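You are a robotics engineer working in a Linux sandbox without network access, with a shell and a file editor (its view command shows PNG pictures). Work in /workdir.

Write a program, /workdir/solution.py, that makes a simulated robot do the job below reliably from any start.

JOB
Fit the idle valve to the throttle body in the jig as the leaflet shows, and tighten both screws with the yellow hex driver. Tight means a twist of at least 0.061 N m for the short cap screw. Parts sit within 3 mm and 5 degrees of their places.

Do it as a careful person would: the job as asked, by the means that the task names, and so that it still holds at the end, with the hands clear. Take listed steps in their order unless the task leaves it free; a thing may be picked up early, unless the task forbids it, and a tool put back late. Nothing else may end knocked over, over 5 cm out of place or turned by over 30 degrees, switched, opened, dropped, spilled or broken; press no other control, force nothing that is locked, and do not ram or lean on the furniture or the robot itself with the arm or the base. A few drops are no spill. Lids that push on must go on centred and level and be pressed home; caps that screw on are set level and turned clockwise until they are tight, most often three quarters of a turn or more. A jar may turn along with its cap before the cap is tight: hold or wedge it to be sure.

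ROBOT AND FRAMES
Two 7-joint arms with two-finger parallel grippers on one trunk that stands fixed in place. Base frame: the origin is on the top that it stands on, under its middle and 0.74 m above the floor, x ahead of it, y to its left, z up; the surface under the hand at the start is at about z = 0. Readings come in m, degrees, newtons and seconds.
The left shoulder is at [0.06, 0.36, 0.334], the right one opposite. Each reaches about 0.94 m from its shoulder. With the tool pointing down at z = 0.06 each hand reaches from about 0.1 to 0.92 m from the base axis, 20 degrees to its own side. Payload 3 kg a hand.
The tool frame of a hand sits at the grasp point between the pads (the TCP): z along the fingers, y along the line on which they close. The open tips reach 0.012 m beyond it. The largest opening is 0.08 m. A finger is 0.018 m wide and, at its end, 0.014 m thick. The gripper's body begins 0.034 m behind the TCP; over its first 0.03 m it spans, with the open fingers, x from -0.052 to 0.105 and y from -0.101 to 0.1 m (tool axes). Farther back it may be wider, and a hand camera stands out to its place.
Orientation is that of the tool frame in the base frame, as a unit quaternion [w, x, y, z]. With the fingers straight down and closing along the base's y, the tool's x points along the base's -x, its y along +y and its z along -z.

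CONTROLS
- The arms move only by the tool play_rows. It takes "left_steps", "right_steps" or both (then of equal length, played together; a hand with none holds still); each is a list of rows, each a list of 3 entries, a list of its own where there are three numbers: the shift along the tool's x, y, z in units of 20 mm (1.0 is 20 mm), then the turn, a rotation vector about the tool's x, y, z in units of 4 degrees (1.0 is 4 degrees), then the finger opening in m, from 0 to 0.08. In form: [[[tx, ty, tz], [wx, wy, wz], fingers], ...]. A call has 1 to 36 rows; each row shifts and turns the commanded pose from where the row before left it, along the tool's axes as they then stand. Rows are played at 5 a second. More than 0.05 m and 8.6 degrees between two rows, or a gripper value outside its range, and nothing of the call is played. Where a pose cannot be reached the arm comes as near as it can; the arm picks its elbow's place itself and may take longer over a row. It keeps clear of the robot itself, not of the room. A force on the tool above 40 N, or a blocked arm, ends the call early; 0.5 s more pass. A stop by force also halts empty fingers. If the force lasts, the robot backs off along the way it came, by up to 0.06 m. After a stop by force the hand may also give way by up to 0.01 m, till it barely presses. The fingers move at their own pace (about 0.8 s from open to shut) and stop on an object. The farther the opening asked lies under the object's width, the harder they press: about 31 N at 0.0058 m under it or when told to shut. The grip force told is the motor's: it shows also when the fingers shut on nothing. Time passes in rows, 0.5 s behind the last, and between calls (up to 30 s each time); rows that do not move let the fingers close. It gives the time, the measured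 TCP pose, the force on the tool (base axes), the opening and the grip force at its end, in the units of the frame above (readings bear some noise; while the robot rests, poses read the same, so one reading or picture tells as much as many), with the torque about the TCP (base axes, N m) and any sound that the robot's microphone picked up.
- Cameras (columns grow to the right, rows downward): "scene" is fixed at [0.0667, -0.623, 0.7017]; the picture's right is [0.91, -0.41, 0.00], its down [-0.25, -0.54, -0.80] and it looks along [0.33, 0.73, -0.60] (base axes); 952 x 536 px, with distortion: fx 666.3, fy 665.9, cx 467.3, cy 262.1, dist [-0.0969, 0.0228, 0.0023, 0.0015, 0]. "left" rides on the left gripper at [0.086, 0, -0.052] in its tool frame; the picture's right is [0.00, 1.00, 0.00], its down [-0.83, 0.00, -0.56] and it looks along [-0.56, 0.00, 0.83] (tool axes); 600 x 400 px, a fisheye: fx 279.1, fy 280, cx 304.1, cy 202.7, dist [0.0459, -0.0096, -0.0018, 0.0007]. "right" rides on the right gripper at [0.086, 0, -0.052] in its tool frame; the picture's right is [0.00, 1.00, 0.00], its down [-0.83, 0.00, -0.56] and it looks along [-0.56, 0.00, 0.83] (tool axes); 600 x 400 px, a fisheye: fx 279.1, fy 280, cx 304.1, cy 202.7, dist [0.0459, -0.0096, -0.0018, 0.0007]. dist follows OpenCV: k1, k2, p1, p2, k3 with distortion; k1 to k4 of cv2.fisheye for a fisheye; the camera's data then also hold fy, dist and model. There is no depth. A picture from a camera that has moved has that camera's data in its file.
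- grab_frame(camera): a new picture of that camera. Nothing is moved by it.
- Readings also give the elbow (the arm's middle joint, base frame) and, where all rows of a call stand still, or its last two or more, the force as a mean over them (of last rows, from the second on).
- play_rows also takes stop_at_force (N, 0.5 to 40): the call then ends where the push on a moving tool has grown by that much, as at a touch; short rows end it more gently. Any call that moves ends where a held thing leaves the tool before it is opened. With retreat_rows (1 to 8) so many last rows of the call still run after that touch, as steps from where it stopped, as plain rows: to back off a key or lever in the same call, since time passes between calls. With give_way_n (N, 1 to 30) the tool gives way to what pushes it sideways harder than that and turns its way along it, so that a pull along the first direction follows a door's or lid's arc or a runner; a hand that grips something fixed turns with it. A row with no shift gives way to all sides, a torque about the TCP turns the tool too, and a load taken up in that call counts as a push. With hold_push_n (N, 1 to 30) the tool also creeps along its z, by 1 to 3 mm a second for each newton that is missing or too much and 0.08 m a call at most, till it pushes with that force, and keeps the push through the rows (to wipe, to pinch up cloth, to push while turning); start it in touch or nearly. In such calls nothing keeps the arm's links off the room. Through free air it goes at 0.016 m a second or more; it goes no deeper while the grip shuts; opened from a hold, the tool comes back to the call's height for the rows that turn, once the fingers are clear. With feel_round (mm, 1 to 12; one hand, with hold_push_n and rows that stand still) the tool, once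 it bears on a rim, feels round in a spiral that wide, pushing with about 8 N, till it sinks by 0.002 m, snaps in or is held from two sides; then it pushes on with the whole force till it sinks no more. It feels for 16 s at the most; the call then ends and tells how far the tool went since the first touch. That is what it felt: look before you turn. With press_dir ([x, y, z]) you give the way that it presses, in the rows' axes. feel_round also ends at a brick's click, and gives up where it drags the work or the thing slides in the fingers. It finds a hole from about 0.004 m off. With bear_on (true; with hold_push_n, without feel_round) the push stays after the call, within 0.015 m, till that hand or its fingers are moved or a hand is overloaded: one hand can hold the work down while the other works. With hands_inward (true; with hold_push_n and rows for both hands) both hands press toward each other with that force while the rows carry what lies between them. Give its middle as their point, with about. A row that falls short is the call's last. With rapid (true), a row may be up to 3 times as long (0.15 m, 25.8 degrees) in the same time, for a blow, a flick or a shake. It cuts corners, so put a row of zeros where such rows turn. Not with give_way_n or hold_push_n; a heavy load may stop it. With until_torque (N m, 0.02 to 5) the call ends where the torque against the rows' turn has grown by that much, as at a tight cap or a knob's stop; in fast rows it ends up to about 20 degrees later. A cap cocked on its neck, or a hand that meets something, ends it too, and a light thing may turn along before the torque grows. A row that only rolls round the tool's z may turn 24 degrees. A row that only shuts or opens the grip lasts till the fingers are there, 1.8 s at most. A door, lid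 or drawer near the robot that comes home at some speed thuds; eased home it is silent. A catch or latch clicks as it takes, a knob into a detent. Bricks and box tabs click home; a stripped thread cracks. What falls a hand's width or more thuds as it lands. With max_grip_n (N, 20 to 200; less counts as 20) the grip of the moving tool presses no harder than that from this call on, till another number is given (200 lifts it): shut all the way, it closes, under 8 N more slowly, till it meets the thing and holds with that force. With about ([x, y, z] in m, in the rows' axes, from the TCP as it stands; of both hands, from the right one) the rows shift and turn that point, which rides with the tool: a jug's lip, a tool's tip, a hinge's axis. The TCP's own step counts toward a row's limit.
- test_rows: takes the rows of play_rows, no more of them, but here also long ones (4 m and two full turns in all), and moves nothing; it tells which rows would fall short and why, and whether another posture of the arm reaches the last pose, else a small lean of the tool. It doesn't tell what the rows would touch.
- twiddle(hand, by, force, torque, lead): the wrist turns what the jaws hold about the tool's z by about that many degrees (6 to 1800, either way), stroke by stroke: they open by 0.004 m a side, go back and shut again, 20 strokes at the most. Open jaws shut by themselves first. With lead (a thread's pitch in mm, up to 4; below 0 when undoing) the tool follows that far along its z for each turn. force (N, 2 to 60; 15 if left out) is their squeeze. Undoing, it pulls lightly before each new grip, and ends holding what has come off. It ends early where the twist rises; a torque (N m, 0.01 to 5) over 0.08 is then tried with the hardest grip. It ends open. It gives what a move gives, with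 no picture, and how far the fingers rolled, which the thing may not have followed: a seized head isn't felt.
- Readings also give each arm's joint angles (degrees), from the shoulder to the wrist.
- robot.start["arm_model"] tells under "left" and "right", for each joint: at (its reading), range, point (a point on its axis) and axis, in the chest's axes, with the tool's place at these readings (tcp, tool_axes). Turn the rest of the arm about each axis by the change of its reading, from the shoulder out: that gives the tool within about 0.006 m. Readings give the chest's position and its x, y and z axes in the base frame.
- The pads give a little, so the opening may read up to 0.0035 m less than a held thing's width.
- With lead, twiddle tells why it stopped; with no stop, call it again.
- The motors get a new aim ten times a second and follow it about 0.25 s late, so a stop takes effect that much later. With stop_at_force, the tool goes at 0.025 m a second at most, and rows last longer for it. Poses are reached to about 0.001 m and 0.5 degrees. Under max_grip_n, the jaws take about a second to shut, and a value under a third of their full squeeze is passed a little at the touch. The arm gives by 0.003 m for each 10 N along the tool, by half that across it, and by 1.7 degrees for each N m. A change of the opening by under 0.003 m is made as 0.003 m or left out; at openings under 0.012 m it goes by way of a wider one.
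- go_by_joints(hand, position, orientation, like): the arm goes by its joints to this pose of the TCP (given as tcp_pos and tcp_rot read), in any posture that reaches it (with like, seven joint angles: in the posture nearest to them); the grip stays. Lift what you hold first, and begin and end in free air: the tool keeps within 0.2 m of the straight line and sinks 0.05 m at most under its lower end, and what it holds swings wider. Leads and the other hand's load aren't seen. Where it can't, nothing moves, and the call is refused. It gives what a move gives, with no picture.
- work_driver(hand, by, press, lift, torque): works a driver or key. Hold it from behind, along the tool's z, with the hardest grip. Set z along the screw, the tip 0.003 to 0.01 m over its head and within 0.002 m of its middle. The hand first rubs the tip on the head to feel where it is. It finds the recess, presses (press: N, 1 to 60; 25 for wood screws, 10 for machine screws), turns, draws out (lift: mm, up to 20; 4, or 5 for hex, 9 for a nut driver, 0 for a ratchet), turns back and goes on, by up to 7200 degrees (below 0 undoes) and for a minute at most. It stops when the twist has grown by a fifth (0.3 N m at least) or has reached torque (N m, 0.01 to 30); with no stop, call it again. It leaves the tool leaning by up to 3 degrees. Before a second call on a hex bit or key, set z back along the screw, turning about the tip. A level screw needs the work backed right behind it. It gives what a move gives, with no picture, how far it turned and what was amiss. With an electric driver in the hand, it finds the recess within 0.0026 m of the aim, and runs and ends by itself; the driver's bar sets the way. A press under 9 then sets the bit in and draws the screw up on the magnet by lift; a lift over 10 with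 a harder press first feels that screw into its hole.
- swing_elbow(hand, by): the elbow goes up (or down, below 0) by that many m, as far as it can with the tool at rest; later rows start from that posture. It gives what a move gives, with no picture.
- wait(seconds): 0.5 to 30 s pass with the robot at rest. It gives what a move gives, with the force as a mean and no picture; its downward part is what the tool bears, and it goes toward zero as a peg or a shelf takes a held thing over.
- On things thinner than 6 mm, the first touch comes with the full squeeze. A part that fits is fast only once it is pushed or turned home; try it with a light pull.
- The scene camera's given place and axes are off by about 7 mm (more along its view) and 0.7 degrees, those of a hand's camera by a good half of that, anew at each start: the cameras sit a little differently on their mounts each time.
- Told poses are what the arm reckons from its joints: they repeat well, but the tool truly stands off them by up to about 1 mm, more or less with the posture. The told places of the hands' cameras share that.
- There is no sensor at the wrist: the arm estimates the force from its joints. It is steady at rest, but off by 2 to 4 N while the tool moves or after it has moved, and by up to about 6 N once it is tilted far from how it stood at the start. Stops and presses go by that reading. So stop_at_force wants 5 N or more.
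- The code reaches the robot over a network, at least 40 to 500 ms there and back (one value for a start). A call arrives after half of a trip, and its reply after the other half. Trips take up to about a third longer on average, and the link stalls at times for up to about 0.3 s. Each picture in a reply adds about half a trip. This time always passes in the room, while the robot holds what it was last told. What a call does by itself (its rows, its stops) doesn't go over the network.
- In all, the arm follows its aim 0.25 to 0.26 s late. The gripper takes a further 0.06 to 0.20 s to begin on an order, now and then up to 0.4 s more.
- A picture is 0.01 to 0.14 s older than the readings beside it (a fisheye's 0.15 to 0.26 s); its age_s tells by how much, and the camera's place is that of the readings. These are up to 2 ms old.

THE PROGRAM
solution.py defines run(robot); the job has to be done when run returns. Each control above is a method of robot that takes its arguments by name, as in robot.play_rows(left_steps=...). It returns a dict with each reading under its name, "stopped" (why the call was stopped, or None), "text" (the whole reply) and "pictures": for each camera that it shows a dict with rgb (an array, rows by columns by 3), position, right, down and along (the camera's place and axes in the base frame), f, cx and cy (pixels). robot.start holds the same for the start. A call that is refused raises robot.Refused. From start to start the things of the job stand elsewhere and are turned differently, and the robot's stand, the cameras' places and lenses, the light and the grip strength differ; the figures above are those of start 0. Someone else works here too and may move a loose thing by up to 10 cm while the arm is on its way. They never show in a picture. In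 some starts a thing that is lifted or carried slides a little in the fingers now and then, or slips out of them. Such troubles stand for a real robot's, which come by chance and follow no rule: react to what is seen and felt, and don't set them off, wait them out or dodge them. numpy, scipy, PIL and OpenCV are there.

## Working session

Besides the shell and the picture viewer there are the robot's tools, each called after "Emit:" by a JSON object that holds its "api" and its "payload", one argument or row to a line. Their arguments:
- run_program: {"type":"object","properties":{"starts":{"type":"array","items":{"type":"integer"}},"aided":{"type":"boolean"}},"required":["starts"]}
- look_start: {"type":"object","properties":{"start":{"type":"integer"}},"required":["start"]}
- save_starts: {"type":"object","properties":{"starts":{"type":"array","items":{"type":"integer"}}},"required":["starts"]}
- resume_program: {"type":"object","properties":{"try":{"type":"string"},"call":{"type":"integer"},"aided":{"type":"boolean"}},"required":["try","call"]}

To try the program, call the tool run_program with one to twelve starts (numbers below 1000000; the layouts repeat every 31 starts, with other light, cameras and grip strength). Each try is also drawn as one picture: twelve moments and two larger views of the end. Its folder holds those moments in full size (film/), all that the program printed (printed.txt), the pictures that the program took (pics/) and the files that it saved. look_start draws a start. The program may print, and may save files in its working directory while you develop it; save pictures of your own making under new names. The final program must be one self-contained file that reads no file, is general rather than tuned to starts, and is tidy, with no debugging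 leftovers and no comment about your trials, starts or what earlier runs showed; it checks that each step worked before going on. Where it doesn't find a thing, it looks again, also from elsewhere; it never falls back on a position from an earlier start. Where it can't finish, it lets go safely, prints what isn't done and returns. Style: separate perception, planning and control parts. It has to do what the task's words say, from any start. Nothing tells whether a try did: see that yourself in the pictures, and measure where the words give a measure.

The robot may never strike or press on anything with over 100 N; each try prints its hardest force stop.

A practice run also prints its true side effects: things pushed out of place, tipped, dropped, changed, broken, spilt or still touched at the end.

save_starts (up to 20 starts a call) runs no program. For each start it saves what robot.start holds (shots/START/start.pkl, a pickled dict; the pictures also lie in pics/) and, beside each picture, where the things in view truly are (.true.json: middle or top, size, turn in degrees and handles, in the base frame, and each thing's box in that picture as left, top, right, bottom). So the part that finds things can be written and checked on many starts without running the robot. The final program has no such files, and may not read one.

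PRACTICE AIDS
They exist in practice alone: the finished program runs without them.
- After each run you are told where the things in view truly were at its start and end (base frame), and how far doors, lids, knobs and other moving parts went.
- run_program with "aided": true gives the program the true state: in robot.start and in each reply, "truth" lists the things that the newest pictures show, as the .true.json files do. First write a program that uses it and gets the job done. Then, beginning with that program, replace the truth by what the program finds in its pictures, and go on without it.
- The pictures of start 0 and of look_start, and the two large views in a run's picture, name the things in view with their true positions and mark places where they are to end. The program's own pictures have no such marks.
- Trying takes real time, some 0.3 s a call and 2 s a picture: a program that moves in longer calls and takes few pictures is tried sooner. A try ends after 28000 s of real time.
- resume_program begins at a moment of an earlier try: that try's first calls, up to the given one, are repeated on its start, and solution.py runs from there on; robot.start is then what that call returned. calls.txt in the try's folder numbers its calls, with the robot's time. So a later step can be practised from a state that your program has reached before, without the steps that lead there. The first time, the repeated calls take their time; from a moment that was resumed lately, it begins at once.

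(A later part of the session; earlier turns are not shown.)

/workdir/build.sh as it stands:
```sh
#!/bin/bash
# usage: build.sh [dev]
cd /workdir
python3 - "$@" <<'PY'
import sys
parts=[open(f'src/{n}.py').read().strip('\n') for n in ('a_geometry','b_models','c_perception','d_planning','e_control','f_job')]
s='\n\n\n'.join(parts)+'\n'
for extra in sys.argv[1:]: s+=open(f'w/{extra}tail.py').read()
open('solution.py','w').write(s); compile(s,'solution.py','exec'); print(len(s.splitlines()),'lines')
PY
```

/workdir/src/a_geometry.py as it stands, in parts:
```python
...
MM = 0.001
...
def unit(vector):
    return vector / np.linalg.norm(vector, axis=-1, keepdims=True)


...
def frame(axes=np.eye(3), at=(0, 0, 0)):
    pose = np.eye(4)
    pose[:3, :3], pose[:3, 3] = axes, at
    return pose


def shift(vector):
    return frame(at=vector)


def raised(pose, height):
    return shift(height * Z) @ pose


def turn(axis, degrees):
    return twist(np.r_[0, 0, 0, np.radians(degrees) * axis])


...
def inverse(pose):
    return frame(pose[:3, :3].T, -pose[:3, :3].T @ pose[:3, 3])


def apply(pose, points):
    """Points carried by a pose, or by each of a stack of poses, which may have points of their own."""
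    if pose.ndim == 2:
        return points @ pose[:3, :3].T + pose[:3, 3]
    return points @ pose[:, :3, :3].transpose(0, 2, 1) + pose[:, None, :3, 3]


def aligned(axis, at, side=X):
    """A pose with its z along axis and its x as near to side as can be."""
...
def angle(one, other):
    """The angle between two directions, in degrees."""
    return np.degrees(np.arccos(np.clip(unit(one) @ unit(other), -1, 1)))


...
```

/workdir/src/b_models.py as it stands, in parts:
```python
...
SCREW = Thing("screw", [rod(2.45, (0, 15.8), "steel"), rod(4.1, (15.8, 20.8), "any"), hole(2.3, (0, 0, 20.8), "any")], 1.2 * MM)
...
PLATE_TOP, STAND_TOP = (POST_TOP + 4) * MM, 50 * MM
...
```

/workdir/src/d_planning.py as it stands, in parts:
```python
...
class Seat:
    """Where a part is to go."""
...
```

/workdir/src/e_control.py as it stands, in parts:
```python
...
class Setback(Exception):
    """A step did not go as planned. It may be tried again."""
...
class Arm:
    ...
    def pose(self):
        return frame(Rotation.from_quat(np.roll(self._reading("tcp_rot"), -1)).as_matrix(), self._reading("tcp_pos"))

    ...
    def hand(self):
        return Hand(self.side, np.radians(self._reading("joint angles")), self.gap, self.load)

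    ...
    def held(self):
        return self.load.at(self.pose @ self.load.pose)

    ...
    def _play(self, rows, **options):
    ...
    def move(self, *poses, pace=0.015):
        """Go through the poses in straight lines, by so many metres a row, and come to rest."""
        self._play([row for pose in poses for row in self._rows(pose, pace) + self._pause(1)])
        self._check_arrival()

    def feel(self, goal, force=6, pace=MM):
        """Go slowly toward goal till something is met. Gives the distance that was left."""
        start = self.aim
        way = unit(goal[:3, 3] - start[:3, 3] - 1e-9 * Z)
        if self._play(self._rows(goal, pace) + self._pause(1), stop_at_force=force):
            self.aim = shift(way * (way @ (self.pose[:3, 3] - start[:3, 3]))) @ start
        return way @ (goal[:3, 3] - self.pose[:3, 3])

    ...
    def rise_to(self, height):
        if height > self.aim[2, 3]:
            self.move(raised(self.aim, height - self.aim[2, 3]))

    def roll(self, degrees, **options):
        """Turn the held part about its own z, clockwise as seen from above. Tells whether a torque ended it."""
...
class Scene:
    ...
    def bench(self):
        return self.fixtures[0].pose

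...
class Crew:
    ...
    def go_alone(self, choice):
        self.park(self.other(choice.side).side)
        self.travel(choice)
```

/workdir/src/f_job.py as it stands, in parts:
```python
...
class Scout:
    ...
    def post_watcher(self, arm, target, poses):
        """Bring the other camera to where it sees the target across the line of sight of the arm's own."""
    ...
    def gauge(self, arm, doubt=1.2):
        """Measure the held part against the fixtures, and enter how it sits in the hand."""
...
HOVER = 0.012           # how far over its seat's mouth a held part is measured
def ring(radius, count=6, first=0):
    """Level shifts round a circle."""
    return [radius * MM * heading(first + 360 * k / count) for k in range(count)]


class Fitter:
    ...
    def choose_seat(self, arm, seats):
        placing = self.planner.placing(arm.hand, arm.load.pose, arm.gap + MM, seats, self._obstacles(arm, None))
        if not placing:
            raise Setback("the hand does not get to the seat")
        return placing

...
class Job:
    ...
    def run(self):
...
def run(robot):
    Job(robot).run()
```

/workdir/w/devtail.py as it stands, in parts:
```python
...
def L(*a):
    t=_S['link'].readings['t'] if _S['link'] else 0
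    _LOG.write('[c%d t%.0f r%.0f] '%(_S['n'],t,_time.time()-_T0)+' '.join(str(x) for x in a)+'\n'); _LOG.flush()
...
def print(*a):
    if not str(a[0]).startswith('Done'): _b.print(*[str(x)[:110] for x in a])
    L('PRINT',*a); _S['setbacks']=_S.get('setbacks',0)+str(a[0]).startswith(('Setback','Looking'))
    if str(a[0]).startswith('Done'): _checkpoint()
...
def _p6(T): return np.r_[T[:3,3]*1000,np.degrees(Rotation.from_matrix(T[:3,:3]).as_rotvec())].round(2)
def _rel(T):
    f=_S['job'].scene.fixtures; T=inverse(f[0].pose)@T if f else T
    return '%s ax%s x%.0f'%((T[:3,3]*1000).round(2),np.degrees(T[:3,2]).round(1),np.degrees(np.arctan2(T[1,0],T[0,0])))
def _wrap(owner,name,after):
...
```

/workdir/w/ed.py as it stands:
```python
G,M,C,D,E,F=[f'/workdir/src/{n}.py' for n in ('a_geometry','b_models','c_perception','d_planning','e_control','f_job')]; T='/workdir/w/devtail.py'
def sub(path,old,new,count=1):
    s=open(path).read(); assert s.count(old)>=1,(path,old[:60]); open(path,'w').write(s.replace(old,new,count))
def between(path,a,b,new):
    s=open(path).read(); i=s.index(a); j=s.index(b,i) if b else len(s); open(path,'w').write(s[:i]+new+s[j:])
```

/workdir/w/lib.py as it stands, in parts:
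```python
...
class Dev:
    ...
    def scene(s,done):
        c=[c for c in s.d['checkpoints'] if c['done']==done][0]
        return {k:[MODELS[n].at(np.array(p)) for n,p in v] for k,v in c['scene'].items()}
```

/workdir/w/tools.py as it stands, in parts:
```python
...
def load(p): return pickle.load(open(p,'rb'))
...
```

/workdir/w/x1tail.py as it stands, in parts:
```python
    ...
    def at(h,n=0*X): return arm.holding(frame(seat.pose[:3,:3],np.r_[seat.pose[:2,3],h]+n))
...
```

```bash
cd /workdir; cat w/e11.py; tail -25 runs/023_start47/printed.txt | cut -c1-220; grep -n "def roll" -A12 w/base.py; python3 -c "
import pickle
d=pickle.load(open('/workdir/runs/027_start1/dev.pkl','rb'))['start']['arm_model']
for s in d: print(s,d[s]['range'])"
```

```text
def st(Rr):
    t=Rr.r.grab_frame(camera='right')['truth']; return [(x['centre'],x['tilt'],x['yaw']) for x in t if ('screw' in x['name'] and x['centre'][2]>.05) or 'driver' in x['name']]
def yaw(R): return np.degrees(np.arctan2(R[1,1],R[0,1]))-90
def turn(A,deg,**k):
    n=int(np.ceil(abs(deg)/24)); w=round(deg/n,2); A.cmd=(A.cmd[0],A.cmd[1]@Rz(w*n)); return A.play([[[0,0,0],[0,0,w/4],0]]*n,**k)
def run(robot):
    L,Rr=setup(robot); Rr.open=0
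    p=np.array([0.3606,-0.1514,0.2485]); rng=np.random.default_rng(0)
    Rr.go(p,Rz(42)@DOWN); y0=163
    Rr.go(p,Rz(y0)@DOWN); Rr.show('start'); top=0.2442
    pat=[(0,0)]*2+[(np.cos(a),np.sin(a)) for a in np.radians([0,180,60,240,120,300])]
    for i in range(14):
        for k in range(24):
            d=np.array(pat[k%8])*0.0009; R=Rz(y0+[0,-8,8][k//8])@DOWN
            Rr.play(Rr.rows([([p[0]+d[0],p[1]+d[1],top+0.003],R)])+STILL(0,1)+Rr.rows([([p[0]+d[0],p[1]+d[1],top-0.0022],R)],step=0.002)+STILL(0,3))
            print('  probe',k,((Rr.p-[p[0],p[1],top])*1000).round(1),round(yaw(Rr.R),1),Rr.get('mean force'))
            if Rr.p[2]<top-0.0012: break
            Rr.go(Rr.cmd[0]+Z*0.0052)
        p[:2]+=d*0.7; y0+=[0,-8,8][k//8]
        T0=Rr.get('wrist_torque')[2]
        r=turn(Rr,244,hold_push_n=5,until_torque=0.3); short(r)
        print(i,r['t'],Rr.p,round((Rr.p[2]-top)*1000,1),round(yaw(Rr.R)),Rr.get('contact_force'),T0,Rr.get('wrist_torque')[2],Rr.get('joint angles')[6],st(Rr))
        if r['stopped']: break
        top=Rr.p[2]+0.003; Rr.cmd=(np.array([Rr.cmd[0][0],Rr.cmd[0][1],Rr.p[2]-0.0012]),Rr.cmd[1])
        Rr.go([Rr.cmd[0][0],Rr.cmd[0][1],top+0.003],Rr.cmd[1]@Rz(-3)); turn(Rr,-241)
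    for i in range(2):
        r=Rr.call('wait',seconds=2); 
        print(i,Rr.p,round(yaw(Rr.R),1),Rr.get('contact_force'),Rr.get('wrist_torque')[2],Rr.get('finger_gap'),st(Rr))
5 [ 0.3605 -0.1521  0.236 ] -247.0 [0.1, -1.8, 3.2] [0.01, 0.11, 0.46] 0.027 [([0.36, -0.151, 0.104], 0, -88.0), ([0.36, -0.151, 0.187], 0, 113.0)] None ['stopped', 'text', 't', 'truth', 'pictures']
6 [ 0.3605 -0.1522  0.236 ] -248.9 [-1.9, -0.9, 1.7] [0.01, -0.02, 0.36] 0.027 [([0.36, -0.151, 0.104], 0, -90.0), ([0.36, -0.151, 0.187], 0, 111.0)] None ['stopped', 'text', 't', 'truth', 'pictures']
7 [ 0.3604 -0.1524  0.236 ] -251.0 [-2.3, -0.9, 2.6] [0.02, -0.14, 0.46] 0.027 [([0.36, -0.151, 0.104], 0, -92.0), ([0.36, -0.151, 0.187], 0, 109.0)] None ['stopped', 'text', 't', 'truth', 'pictures']
8 [ 0.3605 -0.1523  0.236 ] -253.0 [-3.0, -0.4, 3.4] [0.0, -0.26, 0.51] 0.027 [([0.36, -0.151, 0.104], 0, -94.0), ([0.36, -0.151, 0.187], 0, 107.0)] None ['stopped', 'text', 't', 'truth', 'pictures']
9 [ 0.3606 -0.1521  0.236 ] -254.9 [-0.6, -2.2, 3.8] [0.05, 0.05, 0.56] 0.027 [([0.36, -0.151, 0.104], 0, -96.0), ([0.36, -0.151, 0.187], 0, 106.0)] None ['stopped', 'text', 't', 'truth', 'pictures']
10 [ 0.3605 -0.1522  0.236 ] -256.7 [0.7, -1.2, 2.4] [-0.05, 0.23, 0.52] 0.027 [([0.36, -0.151, 0.104], 0, -98.0), ([0.36, -0.151, 0.187], 0, 104.0)] None ['stopped', 'text', 't', 'truth', 'pictures']
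11 [ 0.3603 -0.1524  0.236 ] -258.7 [0.6, -1.9, 3.7] [0.02, 0.22, 0.52] 0.027 [([0.36, -0.151, 0.104], 0, -99.0), ([0.36, -0.151, 0.187], 0, 102.0)] None ['stopped', 'text', 't', 'truth', 'pictures']
12 [ 0.3604 -0.1524  0.2359] -261.1 [-2.1, -1.6, 3.6] [0.1, 0.12, 0.57] 0.027 [([0.36, -0.151, 0.104], 0, -101.0), ([0.36, -0.151, 0.187], 0, 100.0)] None ['stopped', 'text', 't', 'truth', 'pictures']
13 [ 0.3605 -0.1522  0.2359] -262.9 [-1.1, -0.8, 3.0] [-0.04, -0.02, 0.41] 0.027 [([0.36, -0.151, 0.104], 0, -103.0), ([0.36, -0.151, 0.187], 0, 98.0)] None ['stopped', 'text', 't', 'truth', 'pictures']
14 [ 0.3603 -0.1524  0.2359] -264.8 [0.1, -0.9, 1.6] [-0.03, 0.16, 0.45] 0.027 [([0.36, -0.151, 0.104], 0, -105.0), ([0.36, -0.151, 0.187], 0, 97.0)] None ['stopped', 'text', 't', 'truth', 'pictures']
15 [ 0.3601 -0.1524  0.2359] -266.7 [0.5, -1.0, 0.5] [-0.02, 0.18, 0.46] 0.0274 [([0.36, -0.151, 0.104], 0, -106.0), ([0.36, -0.151, 0.187], 0, 95.0)] None ['stopped', 'text', 't', 'truth', 'pictures']
16 [ 0.3601 -0.1523  0.2359] -268.5 [-0.4, -2.7, -0.9] [0.15, -0.01, 0.54] 0.0274 [([0.36, -0.151, 0.104], 0, -107.0), ([0.36, -0.151, 0.187], 0, 94.0)] None ['stopped', 'text', 't', 'truth', 'pictures']
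17 [ 0.3601 -0.1523  0.2359] 89.1 [-1.5, -1.6, 1.4] [0.07, 0.21, 0.47] 0.0274 [([0.36, -0.151, 0.104], 0, -109.0), ([0.36, -0.151, 0.187], 0, 92.0)] None ['stopped', 'text', 't', 'truth', 'pictures']
18 [ 0.3603 -0.1517  0.2359] 87.1 [-1.9, -1.8, -0.2] [-0.12, -0.08, 0.61] 0.0277 [([0.36, -0.151, 0.104], 0, -111.0), ([0.36, -0.151, 0.187], 0, 91.0)] None ['stopped', 'text', 't', 'truth', 'pictures']
19 [ 0.36   -0.152   0.2359] 85.2 [-2.9, -0.7, 1.4] [-0.19, -0.13, 0.6] 0.0277 [([0.36, -0.151, 0.104], 0, -112.0), ([0.36, -0.151, 0.187], 0, 89.0)] None ['stopped', 'text', 't', 'truth', 'pictures']
20 [ 0.36   -0.1522  0.2359] 83.2 [0.2, -2.3, -0.4] [0.16, -0.02, 0.65] 0.0281 [([0.36, -0.151, 0.104], 0, -113.0), ([0.36, -0.151, 0.187], 0, 88.0)] None ['stopped', 'text', 't', 'truth', 'pictures']
21 [ 0.36   -0.1519  0.2359] 81.3 [-1.4, -0.1, 2.3] [0.06, 0.08, 0.71] 0.0281 [([0.36, -0.151, 0.104], 0, -114.0), ([0.36, -0.151, 0.187], 0, 87.0)] None ['stopped', 'text', 't', 'truth', 'pictures']
22 [ 0.3599 -0.1519  0.2359] 78.2 [-0.6, -0.1, 0.7] [0.12, 0.14, 0.55] 0.0284 [([0.36, -0.151, 0.104], 0, -117.0), ([0.36, -0.151, 0.187], 0, 84.0)] None ['stopped', 'text', 't', 'truth', 'pictures']
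23 [ 0.36   -0.1519  0.2359] 76.2 [0.2, 0.7, -0.5] [0.14, 0.14, 0.67] 0.0284 [([0.36, -0.151, 0.104], 0, -119.0), ([0.36, -0.151, 0.187], 0, 83.0)] None ['stopped', 'text', 't', 'truth', 'pictures']
24 [ 0.3599 -0.1519  0.2359] 74.3 [-1.3, -0.6, 0.3] [-0.01, -0.06, 0.55] 0.0284 [([0.36, -0.151, 0.104], 0, -120.0), ([0.36, -0.151, 0.187], 0, 81.0)] None ['stopped', 'text', 't', 'truth', 'pictures']
25 [ 0.3599 -0.152   0.2359] 72.4 [0.2, -0.4, -0.7] [0.02, -0.12, 0.57] 0.0284 [([0.36, -0.151, 0.104], 0, -121.0), ([0.36, -0.151, 0.187], 0, 80.0)] None ['stopped', 'text', 't', 'truth', 'pictures']
26 [ 0.3599 -0.1519  0.2359] 70.0 [-1.5, -0.8, 3.5] [-0.03, 0.01, 0.57] 0.0288 [([0.36, -0.151, 0.104], 0, -122.0), ([0.36, -0.151, 0.187], 0, 79.0)] None ['stopped', 'text', 't', 'truth', 'pictures']
27 [ 0.3598 -0.1521  0.2359] 68.5 [-1.5, -1.0, 0.4] [0.01, -0.12, 0.51] 0.0292 [([0.36, -0.151, 0.104], 0, -123.0), ([0.36, -0.151, 0.187], 0, 78.0)] None ['stopped', 'text', 't', 'truth', 'pictures']
28 [ 0.3602 -0.1517  0.2359] 66.3 [-0.6, -2.9, 0.0] [0.21, 0.15, 0.63] 0.0292 [([0.36, -0.151, 0.104], 0, -124.0), ([0.36, -0.15, 0.187], 1, 77.0)] None ['stopped', 'text', 't', 'truth', 'pictures']
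29 [ 0.36   -0.1521  0.2359] 64.5 [-2.1, -3.0, -0.4] [0.2, -0.09, 0.7] 0.0295 [([0.36, -0.151, 0.104], 0, -124.0), ([0.36, -0.15, 0.187], 1, 77.0)] None ['stopped', 'text', 't', 'truth', 'pictures']
left [[-164.0, 164.0], [-99.0, 99.0], [-164.0, 164.0], [6.0, 174.0], [-164.0, 164.0], [-33.0, 179.0], [-209.0, 119.0]]
right [[-164.0, 164.0], [-99.0, 99.0], [-164.0, 164.0], [6.0, 174.0], [-164.0, 164.0], [-33.0, 179.0], [-209.0, 119.0]]
```

```bash
cd /workdir; python3 - <<'PY'
exec(open('/workdir/w/ed.py').read())
between(E,'    def roll(self','class Scene','''    def roll(self, degrees, **options):
        """Turn the tool clockwise about its z, through the held part's lower end. Tells whether a torque ended it."""
        count, point = int(abs(degrees) / 20) + 1, self.load.pose[:3, 3].round(4)
        step = round(degrees / count, 2)
        self.aim = self.aim @ shift(point) @ turn(Z, step * count) @ shift(-point)
        stopped = self._play([[[0, 0, 0], [0, 0, step / 4], self.opening]] * count, about=point.tolist(), **options)
        if options:
            self.aim = self.pose if stopped else raised(self.aim, self.pose[2, 3] - self.aim[2, 3])
        return stopped


''')
between(F,'class Tightener:','# ======================================================================================\n# The job: its steps','''class Tightener:
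    """Turns a screw with the held driver, stroke by stroke, until it is tight.

    The tool points straight down. Its yaw counts clockwise from where the wrist is wound right back.
    """

    STROKE = 240            # degrees: four flats of the hexagon, so that the key fits again after it
    PLAY = 4                # degrees between the key and the recess
    RECESS = 3 * MM
    STOP_TORQUE, PROOF_TORQUE = 0.3, 0.18

    def __init__(self, fitter, arm, screw):
        self.fitter, self.scout, self.arm, self.screw = fitter, fitter.scout, arm, screw
        self.head = self.seat_on(screw).pose[:3, 3]     # the middle of its top
        self.bias = 0 * X       # by how much the arm's reckoning is off at this place
        self.wound = None       # the tool's axes at no yaw
        self.nudge, self.yaw = 0 * X, 0     # with which the key last went in

    @staticmethod
    def seat_on(screw):
        top = apply(screw.pose, SCREW.bounds[1][2] * Z)
        return Seat(shift(top), top[2])

    @property
    def depth(self):
        """How far the key's tip is below the top of the head."""
        return self.head[2] - self.arm.held.pose[2, 3]

    def _over_head(self, height, yaw, nudge=0 * X):
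        place = self.head + height * Z + nudge - self.bias
        return frame(self.wound, place) @ turn(Z, yaw) @ shift(-self.arm.load.pose[:3, 3])

    def _lifted(self, height):
        """The aim, raised so that the key's tip is at least that far over the head."""
        tip = (self.arm.aim @ self.arm.load.pose)[2, 3]
        return raised(self.arm.aim, max(0, self.head[2] + height - tip))

    def _offset_load(self, vector):
        self.arm.load = self.arm.load.at(inverse(self.arm.pose) @ shift(vector) @ self.arm.held.pose)

    def _gauge(self, doubt=1.2):
        self._offset_load(self.bias)
        self.scout.gauge(self.arm, doubt)
        self._offset_load(-self.bias)
        if angle(self.arm.load.pose[:3, 2], -Z) > 3.5:
            raise Setback("the driver has swung in the fingers")

    def _line_up(self):
        """Wind the wrist back, and measure the key's tip at two opposite yaws."""
        arm, chain = self.arm, self.fitter.planner.chains[self.arm.side]
        clockwise = np.sign(chain.axes[6] @ chain.tool[:3, 2])
        slack = np.degrees(np.abs(arm.hand.posture[6] - (chain.low if clockwise > 0 else chain.high)[6]))
        self.wound = (aligned(-Z, 0 * Z, arm.aim[:3, 0]) @ turn(Z, -slack))[:3, :3]
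        arm.roll(180 - slack)
        turns = [self._over_head(height, yaw) for height in (0.045, -0.01) for yaw in range(0, 360, 45)]
        self.scout.post_watcher(arm, self.head + HOVER * Z, turns)
        arm.feel(self._over_head(HOVER, 180), force=8, pace=4 * MM)
        self._gauge()
        tip = arm.load.pose[:3, 3]
        arm.roll(-180)
        self._gauge()
        self.bias = arm.pose[:3, :3] @ (arm.load.pose[:3, 3] - tip) / 2 * [1, 1, 0]
        self._offset_load(-self.bias)

    def _feel_head(self):
        """Find the head's height by a touch on its rim."""
        outward = 2.6 * MM * unit((self.head - self.fitter.scene.bench[:3, 3]) * [1, 1, 0])
        self.arm.move(self._lifted(4 * MM), self._over_head(4 * MM, self.yaw, outward), pace=3 * MM)
        if self.arm.feel(raised(self.arm.aim, -11 * MM), force=5) < MM:
            raise Setback("the key did not meet the head")
        self.head[2] -= self.depth

    def _enter(self):
        """Dab the key on the head, a little turned or shifted each time, until it sinks into the recess."""
        for count, nudge in enumerate([self.nudge] + ring(0, 1) + ring(0.9) + ring(0, 1) + ring(1.8, 10)):
            if count in (1, 8):
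                self.arm.move(self._lifted(HOVER), pace=4 * MM)
                self._gauge(doubt=1.0)
                self._feel_head()
            for turned in (0, 0, 10, -10, 20, -20, 30)[count > 0:]:
                yaw = (self.yaw + turned + 5 * (count % 2)) % 60
                above = self._over_head(3 * MM, yaw, nudge)
                self.arm.move(self._lifted(3 * MM), above, raised(above, -5.3 * MM), pace=2 * MM)
                if self.depth > 1.2 * MM:
                    self.nudge, self.yaw = 0.7 * nudge, yaw
                    return
        raise Setback("the key found no recess")

    def _proves_tight(self, idle):
        """Turn on by a few degrees, and tell whether the screw stands the torque."""
        for _ in range(6):
            self.arm.roll(3)
            if self.arm.twisting - idle >= self.PROOF_TORQUE:
                self.arm.roll(-4)
                return True
        return False

    def _stroke(self):
        """Turn the screw by one stroke, and wind back. Tells whether it has come tight instead."""
        arm = self.arm
        idle = arm.twisting
        stopped = arm.roll(self.STROKE + self.PLAY, hold_push_n=5, until_torque=self.STOP_TORQUE)
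        if self.depth > self.RECESS + 2.5 * MM:
            raise Setback("the key went down beside the head")
        self.head[2] -= self.depth - self.RECESS * (self.depth > 0.6 * self.RECESS)
        if stopped and self._proves_tight(idle):
            return True
        across, along = arm.aim[:3, 0] @ self.wound[:, 1::-1]
        yaw = (np.degrees(np.arctan2(across, along)) + 10) % 360 - 10
        self.yaw = (yaw - self.PLAY) % 60
        arm.move(self._lifted(4 * MM) @ turn(Z, -3), pace=3 * MM)
        arm.roll(self.yaw - yaw + 3)
        return False

    def tighten(self):
        _, way = self.fitter.choose_seat(self.arm, [self.seat_on(self.screw)])
        self.fitter.crew.go_alone(way)
        try:
            self._line_up()
            self._feel_head()
            for _ in range(24):
                self._enter()
                if self._stroke():
                    break
            else:
                raise Setback("the screw turns without coming tight")
            if self.head[2] > PLATE_TOP + 7 * MM:
                raise Setback("the screw has stuck with its head above the plate")
        finally:
            self.screw.pose = raised(self.screw.pose, self.head[2] - self.seat_on(self.screw).mouth)
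            self.arm.rise_to(way.poses[0][2, 3])


''')
between(T,"_wrap(Tightener,'_enter'","def run(robot)","""_wrap(Tightener,'_enter',lambda r,dt,self:L('entered yaw %.0f'%self.yaw,'nudge',self.nudge*1000,'top %.1f'%(self.head[2]*1000),'depth %.1f'%(self.depth*1000),'%.0fs'%dt))
_wrap(Tightener,'_line_up',lambda r,dt,self:L('lined up bias',self.bias*1000,'load',_p6(self.arm.load.pose)[:3],'screw',_rel(self.screw.pose)))
_wrap(Tightener,'_feel_head',lambda r,dt,self:L('felt head %.1f'%(self.head[2]*1000)))
_wrap(Tightener,'_proves_tight',lambda r,dt,self,idle:L('proof',r,'idle %.2f'%idle,'head %.1f'%(self.head[2]*1000)))
""")
PY
./build.sh dev resume
```

```text
2240 lines
```

Emit:
{"api": "resume_program", "payload": {
  "try": "027_start47",
  "call": 186
}}

```text
start 47: the program ran to its end; ended at 1294 s after 413 calls; force stops 0; side effects: none; picture: runs/029_start47/film.png
truly, at the start (base frame, m): valve slide middle [0.249, 0.115, 0.012], turned -99.0 degrees; stepper motor middle [0.383, 0.178, 0.03], turned 66.0 degrees; retaining plate middle [0.29, 0.025, 0.016], turned -90.0 degrees; short cap screw middle [0.229, -0.067, 0.003], turned 61.0 degrees; short cap screw middle [0.397, -0.302, 0.003], turned 69.0 degrees; small hex driver middle [0.4, -0.435, 0.08], turned -90.0 degrees; idle valve leaflet middle [0.608, -0.119, 0.133], turned -88.0 degrees
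truly, at the end (base frame, m): stepper motor middle [0.36, -0.175, 0.117], turned -14.0 degrees; retaining plate middle [0.36, -0.175, 0.107], turned -91.0 degrees; short cap screw middle [0.36, -0.199, 0.104], turned -54.0 degrees; small hex driver middle [0.399, -0.436, 0.08], turned -89.0 degrees
Setback with the screw: no hand gets at it
Looking for the screw again.
Moving the screw to the open table first.
Moving the screw to the open table first.
steps 7 calls 598 pics 58 t 1294 real 881
```

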